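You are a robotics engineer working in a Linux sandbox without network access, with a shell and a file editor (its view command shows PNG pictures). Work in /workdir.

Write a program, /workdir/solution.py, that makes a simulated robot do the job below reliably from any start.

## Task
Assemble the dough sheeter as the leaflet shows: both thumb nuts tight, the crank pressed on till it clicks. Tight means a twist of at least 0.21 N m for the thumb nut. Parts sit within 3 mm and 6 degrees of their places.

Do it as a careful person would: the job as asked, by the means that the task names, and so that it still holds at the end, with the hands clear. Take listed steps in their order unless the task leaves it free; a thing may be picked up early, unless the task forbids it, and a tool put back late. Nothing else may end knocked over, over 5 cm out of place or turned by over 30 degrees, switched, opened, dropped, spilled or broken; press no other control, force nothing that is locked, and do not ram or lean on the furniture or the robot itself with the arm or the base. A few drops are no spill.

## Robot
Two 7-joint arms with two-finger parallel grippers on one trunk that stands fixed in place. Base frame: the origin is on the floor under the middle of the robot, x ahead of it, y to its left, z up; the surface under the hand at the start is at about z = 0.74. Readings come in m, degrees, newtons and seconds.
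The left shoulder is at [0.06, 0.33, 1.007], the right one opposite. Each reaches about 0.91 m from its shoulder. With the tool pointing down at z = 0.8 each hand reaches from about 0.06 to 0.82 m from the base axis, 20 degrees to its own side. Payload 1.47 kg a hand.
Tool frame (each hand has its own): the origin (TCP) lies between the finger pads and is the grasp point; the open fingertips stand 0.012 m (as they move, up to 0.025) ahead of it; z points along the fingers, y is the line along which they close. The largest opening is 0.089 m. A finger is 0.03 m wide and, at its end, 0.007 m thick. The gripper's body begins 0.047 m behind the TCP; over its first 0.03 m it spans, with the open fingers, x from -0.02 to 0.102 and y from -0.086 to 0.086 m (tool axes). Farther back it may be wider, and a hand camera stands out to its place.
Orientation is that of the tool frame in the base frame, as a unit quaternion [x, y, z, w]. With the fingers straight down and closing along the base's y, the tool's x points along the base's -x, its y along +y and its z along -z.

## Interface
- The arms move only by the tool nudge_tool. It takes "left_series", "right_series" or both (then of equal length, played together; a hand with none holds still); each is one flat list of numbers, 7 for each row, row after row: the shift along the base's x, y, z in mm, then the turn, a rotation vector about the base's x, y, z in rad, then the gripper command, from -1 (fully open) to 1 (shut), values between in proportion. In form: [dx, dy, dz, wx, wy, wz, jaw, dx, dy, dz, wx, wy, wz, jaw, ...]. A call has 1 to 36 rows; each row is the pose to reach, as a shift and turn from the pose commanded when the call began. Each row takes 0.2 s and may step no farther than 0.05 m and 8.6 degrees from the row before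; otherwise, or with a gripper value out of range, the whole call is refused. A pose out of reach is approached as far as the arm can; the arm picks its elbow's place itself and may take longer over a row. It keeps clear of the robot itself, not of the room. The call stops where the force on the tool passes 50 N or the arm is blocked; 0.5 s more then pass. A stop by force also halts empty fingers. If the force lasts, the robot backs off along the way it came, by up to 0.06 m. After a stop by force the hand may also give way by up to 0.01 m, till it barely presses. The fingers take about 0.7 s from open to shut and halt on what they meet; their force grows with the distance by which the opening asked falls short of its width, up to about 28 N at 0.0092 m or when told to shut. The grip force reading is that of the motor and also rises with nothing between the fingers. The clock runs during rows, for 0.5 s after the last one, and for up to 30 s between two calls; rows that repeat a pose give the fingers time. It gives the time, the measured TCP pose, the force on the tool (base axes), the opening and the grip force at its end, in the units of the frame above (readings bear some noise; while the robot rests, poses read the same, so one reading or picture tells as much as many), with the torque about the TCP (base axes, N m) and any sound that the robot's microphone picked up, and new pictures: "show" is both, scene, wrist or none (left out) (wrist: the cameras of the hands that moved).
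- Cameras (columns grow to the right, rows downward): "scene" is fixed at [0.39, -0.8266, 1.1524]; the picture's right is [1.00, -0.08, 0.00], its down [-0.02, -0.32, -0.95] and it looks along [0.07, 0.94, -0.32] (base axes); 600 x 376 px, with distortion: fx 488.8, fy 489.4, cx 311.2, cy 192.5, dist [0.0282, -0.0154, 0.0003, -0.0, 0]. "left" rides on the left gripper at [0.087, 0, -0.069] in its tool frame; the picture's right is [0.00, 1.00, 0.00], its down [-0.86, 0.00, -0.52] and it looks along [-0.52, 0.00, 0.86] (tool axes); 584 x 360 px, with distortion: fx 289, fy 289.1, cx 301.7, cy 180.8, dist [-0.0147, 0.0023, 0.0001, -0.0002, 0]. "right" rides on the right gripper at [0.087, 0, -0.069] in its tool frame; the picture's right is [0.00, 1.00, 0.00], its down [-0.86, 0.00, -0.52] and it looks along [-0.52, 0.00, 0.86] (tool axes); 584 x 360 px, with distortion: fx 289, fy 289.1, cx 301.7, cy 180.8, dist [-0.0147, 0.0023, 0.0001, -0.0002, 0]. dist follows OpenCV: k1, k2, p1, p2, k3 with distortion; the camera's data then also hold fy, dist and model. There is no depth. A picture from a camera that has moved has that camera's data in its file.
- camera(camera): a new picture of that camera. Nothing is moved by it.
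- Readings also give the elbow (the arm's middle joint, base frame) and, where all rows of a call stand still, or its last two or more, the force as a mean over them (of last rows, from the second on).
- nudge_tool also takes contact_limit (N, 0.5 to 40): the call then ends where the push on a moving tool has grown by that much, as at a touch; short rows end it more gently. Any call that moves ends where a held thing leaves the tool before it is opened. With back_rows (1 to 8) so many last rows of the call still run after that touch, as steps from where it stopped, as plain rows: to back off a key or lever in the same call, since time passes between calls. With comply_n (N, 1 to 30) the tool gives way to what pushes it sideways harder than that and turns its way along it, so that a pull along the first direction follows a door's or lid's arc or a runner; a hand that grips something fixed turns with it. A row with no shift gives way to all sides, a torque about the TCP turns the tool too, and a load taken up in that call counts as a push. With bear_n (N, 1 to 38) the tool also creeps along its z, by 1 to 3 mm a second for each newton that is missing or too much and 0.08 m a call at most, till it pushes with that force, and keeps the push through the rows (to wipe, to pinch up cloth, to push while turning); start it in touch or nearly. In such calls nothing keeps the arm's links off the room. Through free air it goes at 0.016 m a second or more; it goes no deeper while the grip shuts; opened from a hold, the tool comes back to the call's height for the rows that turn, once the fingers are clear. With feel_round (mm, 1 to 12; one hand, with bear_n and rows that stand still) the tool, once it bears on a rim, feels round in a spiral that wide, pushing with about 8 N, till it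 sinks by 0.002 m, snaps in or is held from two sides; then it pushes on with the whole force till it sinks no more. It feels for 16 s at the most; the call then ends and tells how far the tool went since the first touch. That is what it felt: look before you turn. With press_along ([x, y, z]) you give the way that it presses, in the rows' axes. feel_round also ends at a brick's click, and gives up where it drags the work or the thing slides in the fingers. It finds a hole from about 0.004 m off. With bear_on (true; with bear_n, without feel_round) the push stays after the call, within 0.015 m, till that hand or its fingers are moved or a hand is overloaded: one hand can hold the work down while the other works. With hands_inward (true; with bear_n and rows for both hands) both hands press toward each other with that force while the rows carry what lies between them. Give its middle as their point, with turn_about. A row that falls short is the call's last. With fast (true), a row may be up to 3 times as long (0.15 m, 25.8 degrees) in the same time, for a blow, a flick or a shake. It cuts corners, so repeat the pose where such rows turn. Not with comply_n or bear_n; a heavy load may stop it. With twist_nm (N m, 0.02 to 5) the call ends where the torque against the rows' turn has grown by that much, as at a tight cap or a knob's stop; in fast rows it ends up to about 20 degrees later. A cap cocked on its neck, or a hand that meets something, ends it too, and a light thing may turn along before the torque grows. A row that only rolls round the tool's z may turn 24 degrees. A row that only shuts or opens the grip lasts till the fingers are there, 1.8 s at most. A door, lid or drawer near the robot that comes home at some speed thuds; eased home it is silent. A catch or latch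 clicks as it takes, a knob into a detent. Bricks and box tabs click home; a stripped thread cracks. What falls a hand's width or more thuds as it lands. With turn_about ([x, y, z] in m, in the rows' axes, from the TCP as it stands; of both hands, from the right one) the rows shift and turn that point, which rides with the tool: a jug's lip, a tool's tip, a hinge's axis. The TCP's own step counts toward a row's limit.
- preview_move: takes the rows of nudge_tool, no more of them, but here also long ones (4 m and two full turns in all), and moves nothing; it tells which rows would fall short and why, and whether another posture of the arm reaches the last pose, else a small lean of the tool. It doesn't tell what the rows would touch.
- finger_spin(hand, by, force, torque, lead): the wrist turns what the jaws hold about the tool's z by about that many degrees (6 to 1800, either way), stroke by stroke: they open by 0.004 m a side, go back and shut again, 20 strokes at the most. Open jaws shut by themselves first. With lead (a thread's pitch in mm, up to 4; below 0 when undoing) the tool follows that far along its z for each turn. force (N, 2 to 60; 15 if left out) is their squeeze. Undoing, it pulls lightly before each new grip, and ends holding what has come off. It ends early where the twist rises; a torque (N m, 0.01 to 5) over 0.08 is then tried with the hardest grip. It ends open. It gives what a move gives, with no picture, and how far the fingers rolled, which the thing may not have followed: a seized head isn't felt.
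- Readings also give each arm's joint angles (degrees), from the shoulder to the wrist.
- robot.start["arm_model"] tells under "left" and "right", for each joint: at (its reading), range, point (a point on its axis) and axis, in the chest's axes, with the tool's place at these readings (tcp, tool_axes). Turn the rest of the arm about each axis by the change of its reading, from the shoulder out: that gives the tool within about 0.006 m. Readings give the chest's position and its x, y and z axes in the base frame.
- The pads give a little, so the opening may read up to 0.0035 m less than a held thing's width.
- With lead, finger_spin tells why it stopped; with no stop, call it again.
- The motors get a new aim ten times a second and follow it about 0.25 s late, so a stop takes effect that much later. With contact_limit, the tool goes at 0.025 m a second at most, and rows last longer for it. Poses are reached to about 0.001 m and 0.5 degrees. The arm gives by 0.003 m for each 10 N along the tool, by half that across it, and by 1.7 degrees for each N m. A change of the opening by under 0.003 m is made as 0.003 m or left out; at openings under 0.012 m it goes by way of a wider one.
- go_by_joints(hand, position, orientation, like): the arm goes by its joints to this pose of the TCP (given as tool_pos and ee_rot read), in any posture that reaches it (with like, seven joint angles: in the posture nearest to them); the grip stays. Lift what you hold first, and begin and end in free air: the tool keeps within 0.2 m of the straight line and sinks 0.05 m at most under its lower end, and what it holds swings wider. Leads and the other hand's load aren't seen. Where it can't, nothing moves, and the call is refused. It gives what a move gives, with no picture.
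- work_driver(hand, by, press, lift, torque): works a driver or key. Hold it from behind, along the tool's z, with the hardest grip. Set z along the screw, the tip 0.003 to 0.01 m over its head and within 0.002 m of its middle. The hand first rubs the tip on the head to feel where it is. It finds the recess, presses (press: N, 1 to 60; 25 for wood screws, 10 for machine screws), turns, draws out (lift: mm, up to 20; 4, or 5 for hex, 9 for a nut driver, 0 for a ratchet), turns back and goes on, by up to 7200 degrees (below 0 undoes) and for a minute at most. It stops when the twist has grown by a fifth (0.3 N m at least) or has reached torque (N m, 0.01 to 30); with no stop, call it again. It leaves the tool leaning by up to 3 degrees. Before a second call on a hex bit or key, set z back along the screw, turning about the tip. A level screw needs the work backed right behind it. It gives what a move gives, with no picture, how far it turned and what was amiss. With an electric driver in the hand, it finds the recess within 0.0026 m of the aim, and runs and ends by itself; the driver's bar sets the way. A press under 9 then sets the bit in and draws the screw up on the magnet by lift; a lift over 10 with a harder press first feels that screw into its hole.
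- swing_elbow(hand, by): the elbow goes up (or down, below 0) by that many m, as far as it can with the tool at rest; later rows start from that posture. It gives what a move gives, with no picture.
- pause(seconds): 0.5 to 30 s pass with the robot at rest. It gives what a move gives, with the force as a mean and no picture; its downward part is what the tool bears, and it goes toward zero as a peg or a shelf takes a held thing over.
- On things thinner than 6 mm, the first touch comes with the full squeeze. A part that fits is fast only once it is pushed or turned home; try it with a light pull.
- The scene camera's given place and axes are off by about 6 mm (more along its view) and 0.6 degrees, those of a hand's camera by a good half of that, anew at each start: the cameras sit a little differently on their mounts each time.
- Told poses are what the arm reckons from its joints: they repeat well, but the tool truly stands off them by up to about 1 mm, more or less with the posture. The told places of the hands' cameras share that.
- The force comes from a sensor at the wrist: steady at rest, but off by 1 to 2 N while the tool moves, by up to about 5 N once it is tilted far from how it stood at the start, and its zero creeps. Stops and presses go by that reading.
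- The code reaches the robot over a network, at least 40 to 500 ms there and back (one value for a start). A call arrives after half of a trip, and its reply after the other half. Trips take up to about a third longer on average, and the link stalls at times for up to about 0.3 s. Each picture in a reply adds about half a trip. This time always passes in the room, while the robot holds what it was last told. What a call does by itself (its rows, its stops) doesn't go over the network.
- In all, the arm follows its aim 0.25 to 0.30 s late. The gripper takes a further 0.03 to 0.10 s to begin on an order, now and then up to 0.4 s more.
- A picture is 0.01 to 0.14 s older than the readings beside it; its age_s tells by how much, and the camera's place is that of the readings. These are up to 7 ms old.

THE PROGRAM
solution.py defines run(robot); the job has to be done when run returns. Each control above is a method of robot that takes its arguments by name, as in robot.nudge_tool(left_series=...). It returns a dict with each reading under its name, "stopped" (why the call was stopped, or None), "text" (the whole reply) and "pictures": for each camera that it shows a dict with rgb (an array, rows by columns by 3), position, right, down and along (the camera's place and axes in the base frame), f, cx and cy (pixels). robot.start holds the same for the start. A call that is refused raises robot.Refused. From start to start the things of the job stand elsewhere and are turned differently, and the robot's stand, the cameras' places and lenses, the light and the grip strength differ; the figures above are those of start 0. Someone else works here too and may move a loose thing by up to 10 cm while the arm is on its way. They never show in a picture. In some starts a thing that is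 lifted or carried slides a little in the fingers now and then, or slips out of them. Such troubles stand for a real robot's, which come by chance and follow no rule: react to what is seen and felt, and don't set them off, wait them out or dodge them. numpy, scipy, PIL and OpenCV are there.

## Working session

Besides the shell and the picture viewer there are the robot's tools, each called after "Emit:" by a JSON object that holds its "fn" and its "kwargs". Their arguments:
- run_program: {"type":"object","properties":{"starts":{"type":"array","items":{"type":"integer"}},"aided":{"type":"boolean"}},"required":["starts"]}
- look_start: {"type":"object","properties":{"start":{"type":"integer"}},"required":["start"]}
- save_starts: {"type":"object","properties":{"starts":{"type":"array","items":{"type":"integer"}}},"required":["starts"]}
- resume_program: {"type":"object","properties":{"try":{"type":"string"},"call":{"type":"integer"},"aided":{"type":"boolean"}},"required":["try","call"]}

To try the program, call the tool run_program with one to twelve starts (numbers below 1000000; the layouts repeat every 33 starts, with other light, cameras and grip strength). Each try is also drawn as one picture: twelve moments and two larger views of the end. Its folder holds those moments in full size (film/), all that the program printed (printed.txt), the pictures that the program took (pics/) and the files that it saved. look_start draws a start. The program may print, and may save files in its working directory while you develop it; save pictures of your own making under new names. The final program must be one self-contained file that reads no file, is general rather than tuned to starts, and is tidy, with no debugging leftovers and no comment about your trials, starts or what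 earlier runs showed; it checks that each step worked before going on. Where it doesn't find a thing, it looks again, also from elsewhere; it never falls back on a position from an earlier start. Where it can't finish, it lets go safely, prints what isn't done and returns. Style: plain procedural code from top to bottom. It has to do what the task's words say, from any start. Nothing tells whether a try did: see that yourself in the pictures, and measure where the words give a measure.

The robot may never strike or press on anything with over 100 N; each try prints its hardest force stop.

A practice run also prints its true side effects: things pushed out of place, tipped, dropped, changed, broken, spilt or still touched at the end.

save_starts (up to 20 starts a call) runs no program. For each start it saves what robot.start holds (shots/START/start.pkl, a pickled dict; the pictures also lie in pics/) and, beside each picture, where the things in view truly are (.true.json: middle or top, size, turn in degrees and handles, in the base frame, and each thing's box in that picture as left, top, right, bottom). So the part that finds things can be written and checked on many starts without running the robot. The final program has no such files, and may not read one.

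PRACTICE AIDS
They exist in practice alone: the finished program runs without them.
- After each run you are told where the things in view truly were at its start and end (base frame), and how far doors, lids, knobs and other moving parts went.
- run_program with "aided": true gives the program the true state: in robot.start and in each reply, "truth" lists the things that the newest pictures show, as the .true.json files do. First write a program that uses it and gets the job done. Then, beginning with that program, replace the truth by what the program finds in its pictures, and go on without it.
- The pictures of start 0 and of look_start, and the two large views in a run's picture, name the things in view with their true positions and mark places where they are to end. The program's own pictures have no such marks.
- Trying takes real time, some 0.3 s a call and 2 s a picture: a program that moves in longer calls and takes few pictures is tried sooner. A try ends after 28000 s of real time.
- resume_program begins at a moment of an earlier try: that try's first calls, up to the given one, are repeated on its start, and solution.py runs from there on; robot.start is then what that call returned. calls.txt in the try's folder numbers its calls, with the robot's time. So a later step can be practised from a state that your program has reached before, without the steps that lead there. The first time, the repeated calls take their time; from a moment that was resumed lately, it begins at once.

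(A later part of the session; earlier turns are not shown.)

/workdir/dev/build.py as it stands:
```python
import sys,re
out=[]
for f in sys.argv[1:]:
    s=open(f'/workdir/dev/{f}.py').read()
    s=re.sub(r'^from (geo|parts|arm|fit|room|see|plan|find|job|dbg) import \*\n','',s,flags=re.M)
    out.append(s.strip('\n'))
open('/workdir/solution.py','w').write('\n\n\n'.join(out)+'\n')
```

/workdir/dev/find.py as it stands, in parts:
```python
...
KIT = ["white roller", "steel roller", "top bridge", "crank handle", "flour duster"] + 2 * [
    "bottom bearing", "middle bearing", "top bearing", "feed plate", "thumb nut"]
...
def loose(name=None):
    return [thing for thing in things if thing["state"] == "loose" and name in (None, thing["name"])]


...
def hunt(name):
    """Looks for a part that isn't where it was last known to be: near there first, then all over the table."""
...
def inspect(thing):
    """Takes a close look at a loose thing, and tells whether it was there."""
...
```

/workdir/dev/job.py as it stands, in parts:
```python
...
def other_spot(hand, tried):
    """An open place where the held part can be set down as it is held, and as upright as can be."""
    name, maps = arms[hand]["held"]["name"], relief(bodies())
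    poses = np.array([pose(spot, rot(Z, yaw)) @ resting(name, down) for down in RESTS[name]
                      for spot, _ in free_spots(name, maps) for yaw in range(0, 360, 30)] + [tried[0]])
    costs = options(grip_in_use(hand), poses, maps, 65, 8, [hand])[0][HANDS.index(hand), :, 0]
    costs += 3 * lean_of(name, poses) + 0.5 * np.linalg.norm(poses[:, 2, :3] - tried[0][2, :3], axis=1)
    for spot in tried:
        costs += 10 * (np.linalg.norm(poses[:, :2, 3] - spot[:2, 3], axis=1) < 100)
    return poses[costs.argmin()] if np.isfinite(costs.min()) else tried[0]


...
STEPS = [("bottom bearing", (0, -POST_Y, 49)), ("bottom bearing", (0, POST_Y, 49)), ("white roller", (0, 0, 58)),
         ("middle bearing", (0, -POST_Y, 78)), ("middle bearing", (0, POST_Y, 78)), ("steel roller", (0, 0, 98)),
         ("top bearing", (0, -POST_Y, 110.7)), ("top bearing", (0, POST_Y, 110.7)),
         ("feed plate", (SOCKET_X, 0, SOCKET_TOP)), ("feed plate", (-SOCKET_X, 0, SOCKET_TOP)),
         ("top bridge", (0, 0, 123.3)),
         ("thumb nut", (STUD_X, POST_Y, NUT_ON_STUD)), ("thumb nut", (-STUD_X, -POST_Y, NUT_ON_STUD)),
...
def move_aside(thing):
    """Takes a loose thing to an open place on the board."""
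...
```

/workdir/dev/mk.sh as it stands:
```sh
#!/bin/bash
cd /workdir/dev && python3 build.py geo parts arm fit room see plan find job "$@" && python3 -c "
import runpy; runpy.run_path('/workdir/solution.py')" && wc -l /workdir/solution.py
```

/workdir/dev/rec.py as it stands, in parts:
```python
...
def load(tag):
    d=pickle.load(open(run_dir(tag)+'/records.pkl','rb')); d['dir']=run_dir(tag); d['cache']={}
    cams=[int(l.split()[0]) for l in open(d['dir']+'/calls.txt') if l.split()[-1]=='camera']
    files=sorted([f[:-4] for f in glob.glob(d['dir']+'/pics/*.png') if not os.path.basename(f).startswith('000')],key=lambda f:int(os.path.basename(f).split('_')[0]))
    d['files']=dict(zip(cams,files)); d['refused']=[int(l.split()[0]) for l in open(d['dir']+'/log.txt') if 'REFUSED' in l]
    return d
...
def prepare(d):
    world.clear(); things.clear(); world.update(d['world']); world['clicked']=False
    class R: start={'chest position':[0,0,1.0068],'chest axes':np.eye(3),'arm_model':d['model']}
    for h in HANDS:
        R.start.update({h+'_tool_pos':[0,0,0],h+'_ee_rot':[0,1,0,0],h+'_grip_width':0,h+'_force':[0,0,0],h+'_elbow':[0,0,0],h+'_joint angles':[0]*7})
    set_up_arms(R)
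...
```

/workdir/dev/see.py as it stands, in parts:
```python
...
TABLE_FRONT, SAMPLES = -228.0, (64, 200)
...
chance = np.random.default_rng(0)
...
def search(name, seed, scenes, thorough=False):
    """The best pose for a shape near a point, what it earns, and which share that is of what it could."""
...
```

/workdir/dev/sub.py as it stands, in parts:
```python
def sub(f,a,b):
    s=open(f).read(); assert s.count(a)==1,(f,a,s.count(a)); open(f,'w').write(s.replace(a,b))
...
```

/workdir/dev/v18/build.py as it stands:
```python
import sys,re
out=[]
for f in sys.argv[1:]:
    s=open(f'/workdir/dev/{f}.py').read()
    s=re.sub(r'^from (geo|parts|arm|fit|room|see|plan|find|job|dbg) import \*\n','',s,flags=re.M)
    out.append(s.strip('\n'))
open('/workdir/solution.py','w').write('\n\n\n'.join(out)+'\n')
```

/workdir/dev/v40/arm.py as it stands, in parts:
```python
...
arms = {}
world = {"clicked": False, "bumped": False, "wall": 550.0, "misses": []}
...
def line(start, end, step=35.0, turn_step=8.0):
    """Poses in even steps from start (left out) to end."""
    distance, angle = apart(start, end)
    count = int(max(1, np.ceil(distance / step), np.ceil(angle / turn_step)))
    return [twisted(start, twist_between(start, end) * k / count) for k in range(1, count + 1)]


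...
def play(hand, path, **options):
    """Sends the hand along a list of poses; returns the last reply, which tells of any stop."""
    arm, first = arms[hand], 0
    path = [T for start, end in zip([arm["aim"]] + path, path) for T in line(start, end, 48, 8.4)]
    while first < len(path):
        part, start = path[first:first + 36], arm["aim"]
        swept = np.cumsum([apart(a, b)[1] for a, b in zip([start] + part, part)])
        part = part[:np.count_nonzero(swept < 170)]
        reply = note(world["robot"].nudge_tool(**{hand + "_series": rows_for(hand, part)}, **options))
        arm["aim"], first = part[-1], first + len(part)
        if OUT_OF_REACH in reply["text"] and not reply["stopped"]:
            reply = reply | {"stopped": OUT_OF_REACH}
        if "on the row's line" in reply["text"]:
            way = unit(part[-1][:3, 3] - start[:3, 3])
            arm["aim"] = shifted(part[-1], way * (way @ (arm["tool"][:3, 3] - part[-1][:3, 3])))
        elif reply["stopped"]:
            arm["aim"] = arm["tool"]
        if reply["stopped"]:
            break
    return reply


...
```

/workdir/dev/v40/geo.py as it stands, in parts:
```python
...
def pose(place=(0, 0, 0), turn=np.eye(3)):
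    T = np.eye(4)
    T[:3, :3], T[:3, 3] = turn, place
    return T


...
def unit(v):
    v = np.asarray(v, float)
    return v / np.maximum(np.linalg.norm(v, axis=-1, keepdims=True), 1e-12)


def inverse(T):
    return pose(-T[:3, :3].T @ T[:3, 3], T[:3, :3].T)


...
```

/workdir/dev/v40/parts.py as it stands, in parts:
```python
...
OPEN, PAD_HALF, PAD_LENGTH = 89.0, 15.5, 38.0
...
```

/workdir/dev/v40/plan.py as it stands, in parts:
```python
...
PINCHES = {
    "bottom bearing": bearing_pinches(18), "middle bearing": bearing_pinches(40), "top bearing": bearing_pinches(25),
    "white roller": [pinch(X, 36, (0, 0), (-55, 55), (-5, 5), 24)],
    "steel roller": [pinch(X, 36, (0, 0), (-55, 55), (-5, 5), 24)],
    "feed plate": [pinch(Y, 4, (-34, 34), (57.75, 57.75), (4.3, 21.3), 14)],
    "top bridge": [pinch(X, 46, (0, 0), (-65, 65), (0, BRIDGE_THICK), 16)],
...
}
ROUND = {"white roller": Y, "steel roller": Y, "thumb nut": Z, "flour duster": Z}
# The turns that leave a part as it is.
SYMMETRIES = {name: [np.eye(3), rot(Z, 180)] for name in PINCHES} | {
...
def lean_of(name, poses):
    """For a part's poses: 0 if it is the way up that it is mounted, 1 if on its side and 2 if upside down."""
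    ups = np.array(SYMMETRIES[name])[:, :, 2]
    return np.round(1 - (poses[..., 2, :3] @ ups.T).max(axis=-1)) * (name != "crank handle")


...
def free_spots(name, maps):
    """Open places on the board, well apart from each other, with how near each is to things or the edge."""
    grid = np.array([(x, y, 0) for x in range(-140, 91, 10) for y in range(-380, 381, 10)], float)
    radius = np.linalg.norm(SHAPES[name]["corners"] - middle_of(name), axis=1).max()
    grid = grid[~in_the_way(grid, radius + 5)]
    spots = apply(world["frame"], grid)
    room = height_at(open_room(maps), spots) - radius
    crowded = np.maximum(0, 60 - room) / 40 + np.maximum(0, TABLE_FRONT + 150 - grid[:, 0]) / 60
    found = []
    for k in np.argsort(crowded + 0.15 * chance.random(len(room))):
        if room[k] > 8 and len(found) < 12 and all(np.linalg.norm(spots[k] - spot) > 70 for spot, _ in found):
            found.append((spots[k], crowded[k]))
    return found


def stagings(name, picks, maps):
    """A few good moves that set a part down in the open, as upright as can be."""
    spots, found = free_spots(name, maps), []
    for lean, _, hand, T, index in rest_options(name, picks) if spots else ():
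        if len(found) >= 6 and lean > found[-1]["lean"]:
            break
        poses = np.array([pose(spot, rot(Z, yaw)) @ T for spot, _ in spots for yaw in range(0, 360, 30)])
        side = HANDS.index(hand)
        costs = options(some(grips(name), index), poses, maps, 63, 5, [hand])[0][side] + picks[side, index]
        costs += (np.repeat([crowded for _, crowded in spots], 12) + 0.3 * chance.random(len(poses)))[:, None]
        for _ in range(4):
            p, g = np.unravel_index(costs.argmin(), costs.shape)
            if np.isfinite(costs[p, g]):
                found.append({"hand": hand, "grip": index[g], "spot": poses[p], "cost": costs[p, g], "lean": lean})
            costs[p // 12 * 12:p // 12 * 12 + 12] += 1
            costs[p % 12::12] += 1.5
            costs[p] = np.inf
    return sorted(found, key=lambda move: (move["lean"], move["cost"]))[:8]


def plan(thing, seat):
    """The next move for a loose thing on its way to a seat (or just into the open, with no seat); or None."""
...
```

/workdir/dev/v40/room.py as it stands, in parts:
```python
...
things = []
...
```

```bash
cd /workdir/dev; cat > /workdir/tmp/hang.py <<'EOF'
import sys; sys.path.insert(0,'/workdir/dev')
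import glob,re
from job import *
rows=[]
for f in sorted(glob.glob('/workdir/runs/0[1-4]*/log.txt')):
    cur=None
    for l in open(f):
        m=re.search(r' pick_up: (\w+) ([a-z ]+)<.*?>s\S+ <(\S+) (\S+) (\S+)\|(\S+) (\S+) (\S+)> grip\(w(\d+) c(\S+) tip\[(.*?)\] z\[(.*?)\]',l)
        if m:
            g=m.groups(); name=g[1]; Rm=Rotation.from_rotvec(np.radians([float(x) for x in g[5:8]])).as_matrix()
            w=float(g[8]); tip=np.array(g[10].split(),float); z=unit(np.array(g[11].split(),float))
            fs=[p for p in PINCHES[name] if abs(p['width']-w)<1]
            if not fs: cur=None; continue
            p=fs[0]; x=np.cross(p['axis'],z); grav=Rm.T@-Z
            s=np.arange(0,60,1.0)
            pts=p['patch'][None]+s[:,None,None]*grav-tip
            inside=(abs(pts@x)<PAD_HALF)&(pts@z<0)&(pts@z>-PAD_LENGTH)
            hang=s[inside.any(axis=1)].max() if inside.any() else 0
            cur=dict(run=f.split('/')[3],name=name,hang=hang,slip=False,slide=0,ok=False,tilt=np.degrees(np.arccos(np.clip(z@grav,-1,1))),seen=0)
            continue
        if cur is None: continue
        if '=pick_up True' in l: cur['ok']=True; rows.append(cur)
        elif cur['ok']:
            if 'left the tool' in l: cur['slip']=True
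            m=re.search(r'refind '+cur['name']+r' \(\d+\) \[(.*?)\] (\S+)',l)
            if m and cur['seen']==0:
                v=np.array(m.group(1).split(),float); cur['slide']=v[2]; cur['seen']=1
            if re.search('inspect:|make_fast:',l): cur=None
print(len(rows))
for name in PINCHES:
    r=[x for x in rows if x['name']==name]
    print(name,len(r),'hang pct',np.percentile([x['hang'] for x in r],[5,25,50,75,95]).round(),'slips at',[int(x['hang']) for x in r if x['slip']],'slides',sorted([(round(-x['slide']),int(x['hang'])) for x in r if x['slide']<-3 and not x['slip']]))
for a,b in ((0,6),(6,10),(10,14),(14,18),(18,24),(24,32),(32,70)):
    r=[x for x in rows if a<=x['hang']<b]; print(a,b,len(r),sum(x['slip'] for x in r),sum(x['slide']<-3 and not x['slip'] for x in r))
EOF
python3 /workdir/tmp/hang.py; sed -n 60,75p parts.py; grep -n "PAD_HALF\b.*=\|def fingertip" -A3 parts.py | head -30
```

```text
1363
bottom bearing 209 hang pct [13. 14. 14. 16. 19.] slips at [19, 17, 14, 13, 15] slides []
middle bearing 202 hang pct [18. 24. 29. 30. 34.] slips at [25, 18, 29, 30, 32] slides [(4, 30), (5, 29), (5, 38), (6, 34), (13, 31), (18, 29)]
top bearing 199 hang pct [13. 18. 18. 19. 21.] slips at [21, 21, 12, 13, 21] slides [(3, 18), (5, 21), (10, 18), (11, 18)]
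white roller 80 hang pct [10. 10. 12. 12. 13.] slips at [13] slides [(3, 10), (3, 11)]
steel roller 86 hang pct [12. 12. 12. 13. 21.] slips at [12, 13, 12, 12, 12] slides [(4, 12)]
feed plate 149 hang pct [14. 14. 14. 14. 14.] slips at [14, 15, 14, 14] slides [(4, 14), (4, 14), (5, 14), (6, 14), (6, 14), (6, 14), (6, 14), (6, 14), (7, 14), (8, 14), (8, 14), (10, 13), (22, 14)]
top bridge 77 hang pct [11. 11. 11. 12. 12.] slips at [] slides [(4, 11), (4, 11), (6, 12), (7, 11), (7, 12), (8, 11), (8, 11)]
thumb nut 184 hang pct [ 7. 12. 13. 13. 13.] slips at [8, 13] slides [(3, 13), (4, 6), (13, 13)]
flour duster 102 hang pct [17. 35. 35. 35. 35.] slips at [18, 11] slides [(4, 14), (20, 35), (26, 35)]
crank handle 75 hang pct [11. 14. 14. 14. 14.] slips at [14] slides [(5, 14), (10, 14)]
0 6 1 0 0
6 10 29 1 1
10 14 423 11 13
14 18 440 8 15
18 24 227 6 4
24 32 129 3 4
32 70 114 1 4
def nut_shape():
    pieces = [lathe([(13.6, -3.2), (13.6, 8)]), lathe([(7.9, -8.5), (7.9, -3.2)], sides=24)]
    return make_shape(pieces, [(circle(3.2, 8, sides=12), Z), (circle(3.2, -8.5, sides=12), -Z)], 2.5)


def duster_shape():
    return make_shape([lathe([(18, -28.5), (18, 14.7)]), lathe([(18.7, 14.7), (18.7, 23.7), (14.2, 28.2)])], (), 3.5)


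def crank_shape():
    """The origin is the mouth of the bore; the arm hangs down."""
    grip = lathe([(8, -70), (11, -66.5), (11, -26), (8, -22.5)], (0, 55)) @ LYING.T
    pieces = [lathe([(11, -23.7), (11, 0)]) @ LYING.T, box((-6.3, 6.3), (-22.5, -12.3), (-60, 0)), grip]
    return make_shape(pieces, [(circle(4.2, 0, sides=12) @ LYING.T, Y)], 2.5)


126:OPEN, PAD_HALF, PAD_LENGTH = 89.0, 15.5, 38.0
127-CAMERA = pose((87, 0, -69), np.c_[Y, unit((-0.8554, 0, -0.518)), unit((-0.518, 0, 0.8554))])
128-DOWN = np.diag([-1.0, 1.0, -1.0])
129-
--
131:def fingertip(opening):
132-    """How far the fingertips stand ahead of the TCP."""
133-    return 55 * np.sqrt(1 - (0.6448 - (OPEN - opening) / 110) ** 2) - 30
134-
```

```bash
cd /workdir/dev; python3 - <<'EOF'
from sub import *
s=open('parts.py').read(); i=s.index('RESTS ='); print(s[i-700:i+900])
EOF
```

```text
sides=12)], (), 50.0),
    "board": board_shape(), "leaflet": leaflet_shape(),
}
SHAPES = {name: shape | {"name": name} for name, shape in SHAPES.items()}
# The colours of each shape's pieces; the last one goes for the rest.
PAINT = {
    "frame": ["blue"], "bottom bearing": ["brass"], "middle bearing": ["white"], "top bearing": ["dark"],
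    "white roller": ["white", "steel"], "steel roller": ["steel"], "feed plate": ["steel"], "top bridge": ["blue"],
    "thumb nut": ["dark"], "flour duster": ["flour", "steel"], "crank handle": ["steel", "steel", "red"],
    "column": ["white"], "board": ["wood"], "leaflet": ["print"],
}
# The directions that can point down when a part lies on a flat top.
RESTS = {name: [-Z] for name in SHAPES} | {name: [-Z, Z, X, -X, Y, -Y] for name in SHAPES if "bearing" in name} | {
    "thumb nut": [-Z, Z, X], "flour duster": [-Z, Z, X], "crank handle": [X, -X], "feed plate": [-Z, Z]}
# Turns after which a part looks nearly the same.
LOOKALIKES = {"bottom bearing": [pose(turn=rot(X, 180))], "top bearing": [pose(turn=rot(X, 180))],
              "thumb nut": [pose((0, 0, z), rot(X, 180)) for z in (0, 4.8)], "steel roller": [pose(turn=rot(Z, 180))],
              "flour duster": [pose((0, 0, z), rot(X, 180)) for z in (0, -13.8)]}


def middle_of(name):
    corners = SHAPES[name]["corners"]
    return (corners.min(axis=0) + corners.max(axis=0)) / 2


# ----------------------------------------------------------------------------------------------------------------
# The hand, in tool axes
# -----------------------------------------------------------------
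```

```bash
cd /workdir/dev; python3 - <<'EOF'
from sub import *
sub('plan.py','''ROUND = {"white roller": Y, "steel roller": Y, "thumb nut": Z, "flour duster": Z}
''','')
sub('parts.py','''# Turns after which a part looks nearly the same.
''','''# The parts that can roll, and their axes.
ROUND = {"white roller": Y, "steel roller": Y, "thumb nut": Z, "flour duster": Z}
# Turns after which a part looks nearly the same.
''')
sub('arm.py','''    """Sends the hand along a list of poses; returns the last reply, which tells of any stop."""
    arm, first = arms[hand], 0
    path = [T for start, end in zip([arm["aim"]] + path, path) for T in line(start, end, 48, 8.4)]
''','''    """Sends the hand along a list of poses, gently with a round part; returns the last reply, which tells of a stop."""
    arm, first = arms[hand], 0
    steps = (15.5, 4.2) if arm["held"] and arm["held"]["name"] in ROUND else (48, 8.4)
    path = [T for start, end in zip([arm["aim"]] + path, path) for T in line(start, end, *steps)]
''')
sub('plan.py','''def stagings(name, picks, maps):
''','''def rolls_to_edge(name, poses):
    """For a part's poses: from 0 to 1, how squarely it would roll toward the table's front edge."""
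    return abs(poses[:, :3, :3] @ ROUND.get(name, 0 * Z) @ world["frame"][:3, 1])


def stagings(name, picks, maps):
''')
sub('plan.py','''        costs += (np.repeat([crowded for _, crowded in spots], 12) + 0.3 * chance.random(len(poses)))[:, None]
''','''        costs += (np.repeat([crowded for _, crowded in spots], 12) + 4 * rolls_to_edge(name, poses)
                  + 0.3 * chance.random(len(poses)))[:, None]
''')
sub('job.py','''    costs += 3 * lean_of(name, poses) + 0.5 * np.linalg.norm(poses[:, 2, :3] - tried[0][2, :3], axis=1)
''','''    costs += 3 * lean_of(name, poses) + 2 * rolls_to_edge(name, poses)
    costs += 0.5 * np.linalg.norm(poses[:, 2, :3] - tried[0][2, :3], axis=1)
''')
EOF
export OMP_NUM_THREADS=1 OPENBLAS_NUM_THREADS=1
cat > /workdir/tmp/pl.py <<'EOF'
import sys; sys.path.insert(0,'/workdir/dev')
from rec import *
import time
for tag,p,r in (('30_419',(187,52,5.5),(0,90,0)),('32_424',(189.5,-78.2,5.5),(1,90,-1)),('34_436',(179,-75,5.5),(1,90,-3)),('29_412',(166,-148,5.5),(0,90,3))):
    d=load(tag); prepare(d); world['turn']='right'
    things[:]=[t for t in d['things'] if t['state']=='mounted' and t['name']!='flour duster']
    T=world['frame']@pose(p,Rotation.from_rotvec(np.radians(r)).as_matrix())
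    th=dict(name='flour duster',pose=T,state='loose',share=.5); things.append(th)
    for rep in range(2):
        th['pose']=T; out=[]
        for k in range(4):
            c=plan(th,pose((0,0,160)))
            if not c: out.append('None'); break
            tool=c['pose']@c['grip']['pose']
            s=f"{c['hand']} c{c['cost']:.1f} tilt{np.degrees(np.arccos(-tool[2,2])):.0f}"
            if c['spot'] is None: out.append(s+' mount'); break
            S=inverse(world['frame'])@c['spot']; out.append(s+f" -> {S[:2,3].round()} axis {S[:3,2].round(1)}"); th['pose']=c['spot']
        print(tag,len(things),' | '.join(out))
EOF
python3 /workdir/tmp/pl.py
```

```text
30_419 15 right c10.1 tilt15 -> [-140.  180.] axis [ 1. -0. -0.] | left c5.7 tilt60 mount
30_419 15 right c10.2 tilt15 -> [-40. 160.] axis [-1.  0.  0.] | right c5.1 tilt60 mount
32_424 15 right c10.1 tilt0 -> [-80. 200.] axis [ 1.  0. -0.] | left c6.6 tilt61 mount
32_424 15 right c8.9 tilt0 -> [-140.  180.] axis [-1. -0.  0.] | right c4.7 tilt60 mount
34_436 15 left c9.0 tilt15 -> [ -80. -230.] axis [ 1. -0. -0.] | left c5.2 tilt60 mount
34_436 15 left c9.0 tilt15 -> [ -70. -230.] axis [-1.  0.  0.] | left c5.2 tilt60 mount
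29_412 15 right c8.9 tilt15 -> [ -70. -230.] axis [-1.  0.  0.] | left c5.2 tilt60 mount
29_412 15 right c8.6 tilt15 -> [ -80. -230.] axis [-1.  0.  0.] | left c5.2 tilt60 mount
```

```bash
cd /workdir/dev; python3 - <<'EOF'
from sub import *
sub('plan.py','''    crowded = np.maximum(0, 60 - room) / 40 + np.maximum(0, TABLE_FRONT + 150 - grid[:, 0]) / 60
''','''    near_edge = np.maximum(0, TABLE_FRONT + 150 - grid[:, 0]) / (20 if name in ROUND else 60)
    crowded = np.maximum(0, 60 - room) / 40 + near_edge
''')
EOF
export OMP_NUM_THREADS=1 OPENBLAS_NUM_THREADS=1
python3 /workdir/tmp/pl.py
cat > inj.py <<'EOF'
_survey=survey
def survey():
    r=_survey()
    for _ in range(2):
        if loose('flour duster'): move_aside(loose('flour duster')[0])
    for th in loose('flour duster'): inspect(th)
    KIT.append('flour duster')
    log('phantom hunt',hunt('flour duster'))
    STEPS[:]=[('flour duster',(0,0,160))]
    globals()['install']=lambda n,s: False
    return r
EOF
./mk.sh dbg inj; python3 -c "print([ (s,s%33) for s in (502,511,518,523)])"
```

```text
30_419 15 left c10.8 tilt0 -> [-80. 220.] axis [ 1. -0. -0.] | left c5.8 tilt60 mount
30_419 15 right c10.3 tilt15 -> [-40. 160.] axis [-1.  0.  0.] | right c5.1 tilt60 mount
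32_424 15 right c8.7 tilt0 -> [-80. 200.] axis [-1. -0.  0.] | right c4.7 tilt60 mount
32_424 15 right c9.4 tilt0 -> [-40. 160.] axis [-1. -0.  0.] | right c5.0 tilt60 mount
34_436 15 left c8.9 tilt15 -> [ -80. -230.] axis [-1.  0.  0.] | left c5.1 tilt60 mount
34_436 15 left c9.0 tilt15 -> [ -70. -230.] axis [-1.  0.  0.] | left c5.2 tilt60 mount
29_412 15 right c8.9 tilt15 -> [ -70. -230.] axis [-1.  0.  0.] | left c5.2 tilt60 mount
29_412 15 right c8.9 tilt15 -> [ -70. -230.] axis [-1.  0.  0.] | left c5.2 tilt60 mount
2383 /workdir/solution.py
[(502, 7), (511, 16), (518, 23), (523, 28)]
```

Emit:
{"fn": "run_program", "kwargs": {"starts": [502,511,523], "aided": true}}

```text
start 502: the program ran to its end; ended at 556 s after 322 calls; force stops 0; side effects: none; picture: runs/042_start502/film.png
truly, at the start (base frame, m): bottom bearing middle [0.549, 0.139, 0.761], turned 79.0 degrees; bottom bearing middle [0.231, 0.278, 0.756], turned 121.0 degrees; middle bearing middle [0.346, 0.43, 0.772], turned 2.0 degrees; middle bearing middle [0.381, 0.324, 0.772], turned -43.0 degrees; top bearing middle [0.287, 0.272, 0.765], turned 137.0 degrees; top bearing middle [0.258, 0.529, 0.765], turned -90.0 degrees; white roller middle [0.444, 0.41, 0.779], turned 0.0 degrees; steel roller middle [0.514, 0.399, 0.779], turned 0.0 degrees; feed plate middle [0.418, -0.307, 0.765], turned -90.0 degrees; feed plate middle [0.283, -0.305, 0.758], turned 6.0 degrees; top bridge middle [0.518, -0.17, 0.77], turned -90.0 degrees; flour duster middle [0.604, 0.055, 0.758], turned -93.0 degrees; thumb nut middle [0.306, 0.488, 0.76], turned 71.0 degrees; thumb nut middle [0.249, 0.125, 0.76], turned -135.0 degrees; crank handle middle [0.303, -0.055, 0.763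], turned 0.0 degrees; sheeter frame middle [0.425, 0.13, 0.825], turned -90.0 degrees
truly, at the end (base frame, m): bottom bearing middle [0.549, 0.139, 0.761], turned 79.0 degrees; bottom bearing middle [0.231, 0.278, 0.756], turned 121.0 degrees; middle bearing middle [0.346, 0.43, 0.772], turned 2.0 degrees; middle bearing middle [0.381, 0.324, 0.772], turned -43.0 degrees; top bearing middle [0.287, 0.272, 0.765], turned 137.0 degrees; white roller middle [0.444, 0.41, 0.779], turned 0.0 degrees; steel roller middle [0.514, 0.399, 0.779], turned 0.0 degrees; feed plate middle [0.418, -0.307, 0.765], turned -90.0 degrees; feed plate middle [0.283, -0.305, 0.758], turned 6.0 degrees; top bridge middle [0.518, -0.17, 0.77], turned -90.0 degrees; flour duster middle [0.414, -0.101, 0.78], turned 147.0 degrees; thumb nut middle [0.306, 0.488, 0.76], turned 71.0 degrees; thumb nut middle [0.249, 0.125, 0.76], turned -135.0 degrees; crank handle middle [0.303, -0.055, 0.763], turned 0.0 degrees
Not done: flour duster

start 511: the program ran to its end; ended at 583 s after 316 calls; force stops 0; side effects: none; picture: runs/042_start511/film.png
truly, at the start (base frame, m): bottom bearing middle [0.277, 0.265, 0.751], turned -1.0 degrees; bottom bearing middle [0.356, 0.4, 0.761], turned 43.0 degrees; middle bearing middle [0.348, 0.131, 0.772], turned 99.0 degrees; middle bearing middle [0.645, 0.182, 0.751], turned 167.0 degrees; top bearing middle [0.341, 0.178, 0.765], turned -78.0 degrees; top bearing middle [0.43, 0.317, 0.765], turned -12.0 degrees; white roller middle [0.494, 0.36, 0.779], turned 0.0 degrees; steel roller middle [0.564, 0.349, 0.779], turned 0.0 degrees; feed plate middle [0.475, -0.26, 0.772], turned -90.0 degrees; feed plate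 middle [0.341, -0.325, 0.771], turned 88.0 degrees; top bridge middle [0.568, -0.22, 0.77], turned -90.0 degrees; flour duster middle [0.641, -0.067, 0.758], turned 94.0 degrees; thumb nut middle [0.284, 0.032, 0.751], turned 97.0 degrees; thumb nut middle [0.506, -0.062, 0.76], turned 48.0 degrees; crank handle middle [0.353, -0.105, 0.763], turned 0.0 degrees; sheeter frame middle [0.475, 0.08, 0.825], turned -90.0 degrees
truly, at the end (base frame, m): bottom bearing middle [0.277, 0.265, 0.751], turned -1.0 degrees; bottom bearing middle [0.356, 0.4, 0.761], turned 43.0 degrees; middle bearing middle [0.348, 0.131, 0.772], turned 99.0 degrees; middle bearing middle [0.645, 0.182, 0.751], turned 167.0 degrees; top bearing middle [0.341, 0.178, 0.765], turned -78.0 degrees; top bearing middle [0.43, 0.317, 0.765], turned -12.0 degrees; white roller middle [0.494, 0.36, 0.779], turned 0.0 degrees; steel roller middle [0.564, 0.349, 0.779], turned 0.0 degrees; feed plate middle [0.475, -0.26, 0.772], turned -90.0 degrees; feed plate middle [0.341, -0.325, 0.771], turned 88.0 degrees; top bridge middle [0.568, -0.22, 0.77], turned -90.0 degrees; flour duster middle [0.465, -0.15, 0.78], turned -114.0 degrees; thumb nut middle [0.284, 0.032, 0.751], turned 97.0 degrees; thumb nut middle [0.506, -0.062, 0.76], turned 48.0 degrees; crank handle middle [0.353, -0.105, 0.763], turned 0.0 degrees
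Not done: flour duster

start 523: the program ran to its end; ended at 609 s after 345 calls; force stops 0; side effects: none; picture: runs/042_start523/film.png
truly, at the start (base frame, m): bottom bearing middle [0.411, 0.208, 0.761], turned -171.0 degrees; bottom bearing middle [0.448, 0.126, 0.761], turned 131.0 degrees; middle bearing middle [0.591, 0.04, 0.772], turned -4.0 degrees; middle bearing middle [0.307, 0.255, 0.772], turned -114.0 degrees; top bearing middle [0.425, 0.299, 0.765], turned 95.0 degrees; top bearing middle [0.317, 0.391, 0.765], turned -1.0 degrees; white roller middle [0.494, 0.26, 0.779], turned 0.0 degrees; steel roller middle [0.564, 0.249, 0.779], turned 0.0 degrees; feed plate middle [0.475, -0.36, 0.772], turned -90.0 degrees; feed plate middle [0.343, -0.455, 0.758], turned 18.0 degrees; top bridge middle [0.568, -0.32, 0.77], turned -90.0 degrees; flour duster middle [0.664, -0.098, 0.758], turned 88.0 degrees; thumb nut middle [0.284, -0.117, 0.751], turned -167.0 degrees; thumb nut middle [0.278, 0.155, 0.754], turned -91.0 degrees; crank handle middle [0.353, -0.205, 0.763], turned 0.0 degrees; sheeter frame middle [0.475, -0.02, 0.825], turned -90.0 degrees
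truly, at the end (base frame, m): bottom bearing middle [0.411, 0.208, 0.761], turned -171.0 degrees; bottom bearing middle [0.448, 0.126, 0.761], turned 131.0 degrees; middle bearing middle [0.591, 0.04, 0.772], turned -4.0 degrees; middle bearing middle [0.307, 0.255, 0.772], turned -114.0 degrees; top bearing middle [0.425, 0.299, 0.765], turned 95.0 degrees; top bearing middle [0.317, 0.391, 0.765], turned -1.0 degrees; white roller middle [0.494, 0.26, 0.779], turned 0.0 degrees; steel roller middle [0.564, 0.249, 0.779], turned 0.0 degrees; feed plate middle [0.475, -0.36, 0.772], turned -90.0 degrees; feed plate middle [0.343, -0.455, 0.758], turned 18.0 degrees; top bridge middle [0.568, -0.32, 0.77], turned -90.0 degrees; flour duster middle [0.475, -0.249, 0.77], turned 90.0 degrees; thumb nut middle [0.284, -0.117, 0.751], turned -167.0 degrees; thumb nut middle [0.278, 0.155, 0.754], turned -91.0 degrees; crank handle middle [0.353, -0.205, 0.763], turned 0.0 degrees
Not done: flour duster
```

```bash
cd /workdir; sed -n '/move_aside:/,/hunt:/p' runs/042_start523/log.txt | cut -c1-230 | grep -v "refind frame"; for s in 502 511; do grep "plan \|=hunt\|left the" runs/042_start$s/log.txt | cut -c1-230; done
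```

```text
  93  142 move_aside: flour duster<189.5 -78.7 6.1|1 90 -1>s0.55
  93  142  inspect: flour duster<189.5 -78.7 6.1|1 90 -1>s0.55
 104  192   search flour duster<189.3 -78.5 5.8|2 90 -2>s0.58 True err[-0.0 -0.2 0.4]t89
 104  192   refind flour duster (101, 104) [-0.1 0.2 -0.4 -0.2 -0.3 -0.6] 0.50 err[-0.0 -0.2 0.3]t89
 104  192  =inspect True
 104  192  plan flour duster<189.3 -78.5 5.8|2 90 -2>s0.58 None -> (right c25.8 grip(w37 c0.5 tip[8.0 0.0 1.4] z[1.0 0.0 0.0]) tool<190.7 -78.5 21.9|180 -3 0> spot=<10.1 -230.0 18.6|-0 90 -0>)
 104  192  pick_up: right flour duster<189.3 -78.5 5.8|2 90 -2>s0.58 <189.3 -78.5 5.8|2 90 -2> grip(w37 c0.5 tip[8.0 0.0 1.4] z[1.0 0.0 0.0])
 108  209   refind flour duster (108) [-0.3 -0.1 -0.6 -0.0 -0.4 0.4] 0.48 err[-0.3 -0.3 -0.3]t89
 111  215   jaws right 0 -> 36.40 F [-0.1 -0.2 0.2]
 111  215   lift_off: right
 112  217   =lift_off True
 112  217  =pick_up True
 112  217  set_down: right <10.1 -230.0 18.6|-0 90 -0>
 116  225   refind flour duster (116) [-0.5 -0.1 -0.7 0.0 -0.2 -0.6] 0.45 err[-0.5 0.4 -0.7]t89
 118  229   >>  TOUCH right at [11.9 -229.7 33.6] F [-0.1 -0.3 0.2] w 36.40
 119  231   jaws right 45.00 -> 45.60 F [-0.2 -0.2 0.0]
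 121  233  =set_down True
 121  233 =move_aside None
 121  233 move_aside: flour duster<10.3 -229.7 17.0|0 90 0>s0.00
 121  233  inspect: flour duster<10.3 -229.7 17.0|0 90 0>s0.00
 127  241   search flour duster<11.2 -229.7 18.2|-0 90 0>s0.51 True err[-0.2 0.6 0.8]t89
 127  241   refind flour duster (124, 127) [1.0 0.1 1.1 -0.1 -0.4 0.2] 0.45 err[-0.2 0.7 0.7]t89
 127  241  =inspect True
 127  241  plan flour duster<11.2 -229.7 18.2|-0 90 0>s0.51 None -> (right c25.6 grip(w37 c0.3 tip[6.0 0.0 5.9] z[1.0 0.0 0.0]) tool<17.0 -229.7 36.4|180 0 0> spot=<0.1 -230.0 18.6|-0 90 -0>)
 127  241  pick_up: right flour duster<11.2 -229.7 18.2|-0 90 0>s0.51 <11.2 -229.7 18.2|-0 90 0> grip(w37 c0.3 tip[6.0 0.0 5.9] z[1.0 0.0 0.0])
 131  278   refind flour duster (131) [-0.3 -0.2 -1.1 0.0 -0.3 0.1] 0.42 err[-0.5 0.4 -0.3]t89
 134  284   jaws right 0 -> 36.80 F [-0.1 0.1 0.2]
 134  284   lift_off: right
 135  286   =lift_off True
 135  286  =pick_up True
 135  286  set_down: right <0.1 -230.0 18.6|-0 90 -0>
 139  291   refind flour duster (139) [-0.7 -0.2 -0.2 -0.0 -0.4 -0.2] 0.52 err[-1.0 0.2 -0.1]t89
 141  295   >>  TOUCH right at [7.0 -228.9 35.6] F [0.4 0.0 0.1] w 36.80
 142  297   jaws right 45.00 -> 45.60 F [0.3 0.0 0.2]
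 144  299  =set_down True
 144  299 =move_aside None
 144  299 inspect: flour duster<0.2 -229.1 17.1|0 90 0>s0.00
 150  307  search flour duster<0.8 -229.1 17.9|-0 90 0>s0.52 True err[0.4 0.3 0.5]t89
 150  307  refind flour duster (147, 150) [0.6 0.1 0.6 0.1 -0.2 -0.0] 0.46 err[0.4 0.3 0.3]t89
 150  307 =inspect True
 150  307 hunt: flour duster
  79  141  plan flour duster<179.4 -75.2 6.5|3 90 -3>s0.61 None -> (right c25.9 grip(w37 c0.2 tip[8.0 0.0 5.9] z[1.0 0.0 0.0]) tool<185.3 -75.5 22.7|-5 -180 0> spot=<-10.1 -240.0 18.6|-127 0 127>)
 108  203  plan flour duster<-10.2 -240.1 16.8|-127 0 127>s0.57 None -> (left c25.9 grip(w37 c0.3 tip[6.9 0.0 1.8] z[0.9 0.0 -0.5]) tool<-24.1 -240.1 30.8|0 150 -0> spot=<-10.0 -230.0 28.5|-0 -0 -150>)
 320  544 =hunt False
  81  159  plan flour duster<166.0 -147.5 5.7|-2 90 2>s0.62 None -> (left c26.2 grip(w37 c0.2 tip[7.7 0.0 7.9] z[1.0 0.0 0.3]) tool<167.6 -147.4 21.3|-4 165 0> spot=<-9.8 -230.0 18.6|-0 90 -0>)
 113  230  plan flour duster<-9.5 -230.3 17.9|-0 90 0>s0.55 None -> (right c26.3 grip(w37 c0.2 tip[-8.7 0.0 0.8] z[-0.9 0.0 -0.5]) tool<3.5 -230.2 30.2|174 1 -47> spot=<-10.0 -230.0 28.5|-0 -0 -90>)
 314  571 =hunt False
```

```bash
cd /workdir/dev; ./mk.sh; awk 'length>120' ../solution.py; mkdir -p v43; cp *.py v43/; cp ../solution.py v43/solution_clean.txt; md5sum ../solution.py; tail -25 ../solution.py; grep -n "open(\|pickle\|truth\|log(" ../solution.py | head
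```

```text
2265 /workdir/solution.py
63b5e508f6c9ccfa4c66e2b83cdbf9e7  ../solution.py
    return False


def run(robot):
    set_up_arms(robot)
    done = 0
    try:
        if survey():
            for name, place in STEPS:
                if name in ("feed plate", "crank handle"):
                    clear_the_way()
                if not install(name, pose(place)):
                    break
                done += 1
    except Exception as trouble:
        print("The job broke off:", repr(trouble))
    if done < len(STEPS):
        print("Not done:", ", ".join(name for name, _ in STEPS[done:]))
    for hand in HANDS:
        try:
            if holds(hand):
                set_down(hand, arms[hand]["held"]["pose"])
            park(hand)
        except robot.Refused as refusal:
            print("The", hand, "hand could not draw back:", refusal)
996:    features = np.log(view["image"] + 4) @ COLOUR_AXES
1070:        odds = np.log((np.float32(seen["likeness"][colour]) + 0.01) / seen["otherwise"])
```

Emit:
{"fn": "run_program", "kwargs": {"starts": [1007,1009,1011,1018,1030,1039]}}

```text
start 1007: the program ran to its end; ended at 1604 s after 722 calls; force stops 0; side effects: none; picture: runs/043_start1007/film.png
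truly, at the start (base frame, m): bottom bearing middle [0.233, 0.199, 0.757], turned 50.0 degrees; bottom bearing middle [0.312, 0.251, 0.761], turned -76.0 degrees; middle bearing middle [0.578, 0.274, 0.765], turned 102.0 degrees; middle bearing middle [0.387, 0.463, 0.772], turned 89.0 degrees; top bearing middle [0.276, 0.527, 0.751], turned -130.0 degrees; top bearing middle [0.324, 0.46, 0.765], turned -114.0 degrees; white roller middle [0.444, 0.36, 0.779], turned 0.0 degrees; steel roller middle [0.514, 0.349, 0.779], turned 0.0 degrees; feed plate middle [0.425, -0.26, 0.772], turned -90.0 degrees; feed plate middle [0.289, -0.333, 0.77], turned 109.0 degrees; top bridge middle [0.518, -0.22, 0.77], turned -90.0 degrees; flour duster middle [0.282, 0.303, 0.78], turned -80.0 degrees; thumb nut middle [0.288, 0.114, 0.76], turned -74.0 degrees; thumb nut middle [0.234, 0.116, 0.751], turned -8.0 degrees; crank handle middle [0.303, -0.105, 0.763], turned 0.0 degrees; sheeter frame middle [0.425, 0.08, 0.825], turned -90.0 degrees
truly, at the end (base frame, m): bottom bearing middle [0.425, 0.165, 0.801], turned -90.0 degrees; white roller middle [0.425, 0.079, 0.81], turned -180.0 degrees; steel roller middle [0.426, 0.07, 0.85], turned -180.0 degrees; feed plate middle [0.485, 0.08, 0.826], turned 89.0 degrees; feed plate middle [0.365, 0.081, 0.826], turned -90.0 degrees; top bridge middle [0.425, 0.081, 0.886], turned -90.0 degrees; flour duster middle [0.426, 0.081, 0.912], turned -23.0 degrees; thumb nut middle [0.445, 0.165, 0.892], turned -143.0 degrees; thumb nut middle [0.405, -0.005, 0.892], turned 137.0 degrees; crank handle middle [0.423, -0.06, 0.822], turned -180.0 degrees

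start 1009: the program ran to its end; ended at 1095 s after 680 calls; force stops 0; side effects: sheeter spacer1 on the floor; picture: runs/043_start1009/film.png
truly, at the start (base frame, m): bottom bearing middle [0.569, 0.179, 0.755], turned 92.0 degrees; bottom bearing middle [0.288, 0.442, 0.761], turned -19.0 degrees; middle bearing middle [0.359, 0.347, 0.772], turned 6.0 degrees; middle bearing middle [0.199, 0.187, 0.751], turned -53.0 degrees; top bearing middle [0.266, 0.234, 0.765], turned 145.0 degrees; top bearing middle [0.371, 0.185, 0.765], turned 24.0 degrees; white roller middle [0.444, 0.31, 0.779], turned 0.0 degrees; steel roller middle [0.514, 0.299, 0.779], turned 0.0 degrees; feed plate middle [0.425, -0.31, 0.772], turned -90.0 degrees; feed plate middle [0.292, -0.358, 0.771], turned 30.0 degrees; top bridge middle [0.518, -0.27, 0.77], turned -90.0 degrees; flour duster middle [0.279, 0.007, 0.78], turned 84.0 degrees; thumb nut middle [0.318, 0.168, 0.76], turned -83.0 degrees; thumb nut middle [0.503, -0.123, 0.76], turned -38.0 degrees; crank handle middle [0.303, -0.155, 0.763], turned 0.0 degrees; sheeter frame middle [0.425, 0.03, 0.825], turned -90.0 degrees
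truly, at the end (base frame, m): bottom bearing middle [0.425, -0.055, 0.801], turned -90.0 degrees; bottom bearing middle [0.425, 0.115, 0.801], turned -90.0 degrees; middle bearing middle [0.425, -0.055, 0.83], turned 90.0 degrees; top bearing middle [0.266, 0.234, 0.765], turned 145.0 degrees; top bearing middle [0.371, 0.185, 0.765], turned 24.0 degrees; white roller middle [0.424, 0.031, 0.81], turned 0.0 degrees; steel roller middle [0.514, 0.299, 0.779], turned 0.0 degrees; feed plate middle [0.425, -0.31, 0.772], turned -90.0 degrees; feed plate middle [0.292, -0.358, 0.771], turned 30.0 degrees; top bridge middle [0.518, -0.27, 0.77], turned -90.0 degrees; flour duster middle [0.254, 0.048, 0.77], turned 32.0 degrees; thumb nut middle [0.318, 0.168, 0.76], turned -83.0 degrees; thumb nut middle [0.503, -0.123, 0.76], turned -38.0 degrees; crank handle middle [0.303, -0.155, 0.763], turned 0.0 degrees
Not done: middle bearing, steel roller, top bearing, top bearing, feed plate, feed plate, top bridge, thumb nut, thumb nut, crank handle, flour duster

start 1011: the program ran to its end; ended at 1890 s after 836 calls; force stops 0; side effects: none; picture: runs/043_start1011/film.png
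truly, at the start (base frame, m): bottom bearing middle [0.307, 0.442, 0.761], turned 170.0 degrees; bottom bearing middle [0.424, 0.185, 0.761], turned -31.0 degrees; middle bearing middle [0.337, 0.271, 0.772], turned -35.0 degrees; middle bearing middle [0.396, 0.385, 0.772], turned -12.0 degrees; top bearing middle [0.343, 0.204, 0.765], turned 142.0 degrees; white roller middle [0.494, 0.31, 0.779], turned 0.0 degrees; steel roller middle [0.564, 0.299, 0.779], turned 0.0 degrees; feed plate middle [0.475, -0.31, 0.772], turned -90.0 degrees; feed plate middle [0.335, -0.376, 0.771], turned -99.0 degrees; top bridge middle [0.568, -0.27, 0.77], turned -90.0 degrees; flour duster middle [0.336, -0.279, 0.78], turned -91.0 degrees; thumb nut middle [0.284, 0.158, 0.751], turned -134.0 degrees; thumb nut middle [0.648, 0.062, 0.748], turned 53.0 degrees; crank handle middle [0.353, -0.155, 0.763], turned 0.0 degrees; sheeter frame middle [0.475, 0.03, 0.825], turned -90.0 degrees; sheeter board middle [0.45, 0.03, 0.76], turned -90.0 degrees
truly, at the end (base frame, m): bottom bearing middle [0.475, 0.115, 0.801], turned -90.0 degrees; bottom bearing middle [0.475, -0.055, 0.801], turned -90.0 degrees; middle bearing middle [0.475, -0.055, 0.83], turned 90.0 degrees; middle bearing middle [0.475, 0.115, 0.83], turned 90.0 degrees; top bearing middle [0.475, 0.115, 0.863], turned -90.0 degrees; white roller middle [0.475, 0.031, 0.81], turned 0.0 degrees; steel roller middle [0.475, 0.02, 0.85], turned 180.0 degrees; feed plate middle [0.534, 0.03, 0.826], turned 90.0 degrees; feed plate middle [0.415, 0.03, 0.826], turned -90.0 degrees; top bridge middle [0.475, 0.031, 0.886], turned 90.0 degrees; flour duster middle [0.474, 0.03, 0.912], turned 56.0 degrees;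 thumb nut middle [0.495, 0.115, 0.892], turned -1.0 degrees; thumb nut middle [0.454, -0.055, 0.892], turned 78.0 degrees; crank handle middle [0.474, -0.11, 0.822], turned 180.0 degrees

start 1018: the program ran to its end; ended at 1698 s after 754 calls; force stops 0; side effects: none; picture: runs/043_start1018/film.png
truly, at the start (base frame, m): bottom bearing middle [0.411, 0.208, 0.761], turned -171.0 degrees; bottom bearing middle [0.448, 0.126, 0.761], turned 131.0 degrees; middle bearing middle [0.591, 0.04, 0.772], turned -4.0 degrees; middle bearing middle [0.307, 0.255, 0.772], turned -114.0 degrees; top bearing middle [0.425, 0.299, 0.765], turned 95.0 degrees; top bearing middle [0.317, 0.391, 0.765], turned -1.0 degrees; white roller middle [0.494, 0.26, 0.779], turned 0.0 degrees; steel roller middle [0.564, 0.249, 0.779], turned 0.0 degrees; feed plate middle [0.475, -0.36, 0.772], turned -90.0 degrees; feed plate middle [0.343, -0.455, 0.758], turned 18.0 degrees; top bridge middle [0.568, -0.32, 0.77], turned -90.0 degrees; flour duster middle [0.664, -0.098, 0.758], turned 88.0 degrees; thumb nut middle [0.284, -0.117, 0.751], turned -167.0 degrees; thumb nut middle [0.278, 0.155, 0.754], turned -91.0 degrees; crank handle middle [0.353, -0.205, 0.763], turned 0.0 degrees; sheeter frame middle [0.475, -0.02, 0.825], turned -90.0 degrees
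truly, at the end (base frame, m): white roller middle [0.475, -0.02, 0.81], turned 0.0 degrees; steel roller middle [0.476, -0.029, 0.85], turned -180.0 degrees; feed plate middle [0.534, -0.019, 0.826], turned -90.0 degrees; feed plate middle [0.416, -0.02, 0.826], turned 90.0 degrees; top bridge middle [0.476, -0.019, 0.886], turned 90.0 degrees; flour duster middle [0.476, -0.019, 0.912], turned -58.0 degrees; thumb nut middle [0.496, 0.065, 0.892], turned -14.0 degrees; thumb nut middle [0.454, -0.105, 0.892], turned 179.0 degrees; crank handle middle [0.472, -0.16, 0.822], turned -180.0 degrees

start 1030: the program ran to its end; ended at 69 s after 53 calls; force stops 0; side effects: none; picture: runs/043_start1030/film.png
truly, at the start (base frame, m): bottom bearing middle [0.549, 0.139, 0.761], turned 79.0 degrees; bottom bearing middle [0.231, 0.278, 0.756], turned 121.0 degrees; middle bearing middle [0.346, 0.43, 0.772], turned 2.0 degrees; middle bearing middle [0.381, 0.324, 0.772], turned -43.0 degrees; top bearing middle [0.287, 0.272, 0.765], turned 137.0 degrees; top bearing middle [0.258, 0.529, 0.765], turned -90.0 degrees; white roller middle [0.444, 0.41, 0.779], turned 0.0 degrees; steel roller middle [0.514, 0.399, 0.779], turned 0.0 degrees; feed plate middle [0.418, -0.307, 0.765], turned -90.0 degrees; feed plate middle [0.283, -0.305, 0.758], turned 6.0 degrees; top bridge middle [0.518, -0.17, 0.77], turned -90.0 degrees; flour duster middle [0.604, 0.055, 0.758], turned -93.0 degrees; thumb nut middle [0.306, 0.488, 0.76], turned 71.0 degrees; thumb nut middle [0.249, 0.125, 0.76], turned -135.0 degrees; crank handle middle [0.303, -0.055, 0.763], turned 0.0 degrees; sheeter frame middle [0.425, 0.13, 0.825], turned -90.0 degrees
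truly, at the end (base frame, m): bottom bearing middle [0.549, 0.139, 0.761], turned 79.0 degrees; bottom bearing middle [0.231, 0.278, 0.756], turned 121.0 degrees; middle bearing middle [0.346, 0.43, 0.772], turned 2.0 degrees; middle bearing middle [0.381, 0.324, 0.772], turned -43.0 degrees; top bearing middle [0.287, 0.272, 0.765], turned 137.0 degrees; top bearing middle [0.258, 0.529, 0.765], turned -90.0 degrees; white roller middle [0.444, 0.41, 0.779], turned 0.0 degrees; steel roller middle [0.514, 0.399, 0.779], turned 0.0 degrees; feed plate middle [0.418, -0.307, 0.765], turned -90.0 degrees; feed plate middle [0.283, -0.305, 0.758], turned 6.0 degrees; top bridge middle [0.518, -0.17, 0.77], turned -90.0 degrees; flour duster middle [0.604, 0.055, 0.758], turned -93.0 degrees; thumb nut middle [0.306, 0.488, 0.76], turned 71.0 degrees; thumb nut middle [0.249, 0.125, 0.76], turned -135.0 degrees; crank handle middle [0.303, -0.055, 0.763], turned 0.0 degrees; sheeter frame middle [0.425, 0.13, 0.825], turned -90.0 degrees
Not done: bottom bearing, bottom bearing, white roller, middle bearing, middle bearing, steel roller, top bearing, top bearing, feed plate, feed plate, top bridge, thumb nut, thumb nut, crank handle, flour duster

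start 1039: the program ran to its end; ended at 2193 s after 881 calls; force stops 0; side effects: none; picture: runs/043_start1039/film.png
truly, at the start (base frame, m): bottom bearing middle [0.276, 0.265, 0.751], turned -1.0 degrees; bottom bearing middle [0.356, 0.4, 0.761], turned 43.0 degrees; middle bearing middle [0.348, 0.131, 0.772], turned 99.0 degrees; middle bearing middle [0.645, 0.182, 0.751], turned 167.0 degrees; top bearing middle [0.341, 0.178, 0.765], turned -78.0 degrees; top bearing middle [0.43, 0.317, 0.765], turned -12.0 degrees; white roller middle [0.494, 0.36, 0.779], turned 0.0 degrees; steel roller middle [0.564, 0.349, 0.779], turned 0.0 degrees; feed plate middle [0.475, -0.26, 0.772], turned -90.0 degrees; feed plate middle [0.341, -0.325, 0.771], turned 88.0 degrees; top bridge middle [0.568, -0.22, 0.77], turned -90.0 degrees; flour duster middle [0.641, -0.067, 0.758], turned 94.0 degrees; thumb nut middle [0.283, 0.032, 0.751], turned 97.0 degrees; thumb nut middle [0.506, -0.062, 0.76], turned 48.0 degrees; crank handle middle [0.353, -0.105, 0.763], turned 0.0 degrees; sheeter frame middle [0.475, 0.08, 0.825], turned -90.0 degrees
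truly, at the end (base frame, m): bottom bearing middle [0.475, -0.005, 0.801], turned 89.0 degrees; bottom bearing middle [0.475, 0.165, 0.801], turned 91.0 degrees; middle bearing middle [0.475, -0.005, 0.83], turned -90.0 degrees; middle bearing middle [0.475, 0.166, 0.83], turned -90.0 degrees; top bearing middle [0.475, -0.005, 0.863], turned 90.0 degrees; white roller middle [0.475, 0.079, 0.81], turned 0.0 degrees; steel roller middle [0.476, 0.07, 0.85], turned 180.0 degrees; feed plate middle [0.535, 0.08, 0.826], turned -90.0 degrees; feed plate middle [0.415, 0.08, 0.826], turned 90.0 degrees; top bridge middle [0.475, 0.08, 0.886], turned 90.0 degrees; flour duster middle [0.475, 0.079, 0.912], turned -10.0 degrees; thumb nut middle [0.455, -0.005, 0.892], turned 63.0 degrees; thumb nut middle [0.496, 0.165, 0.892], turned 151.0 degrees; crank handle middle [0.472, -0.06, 0.823], turned -179.0 degrees
```

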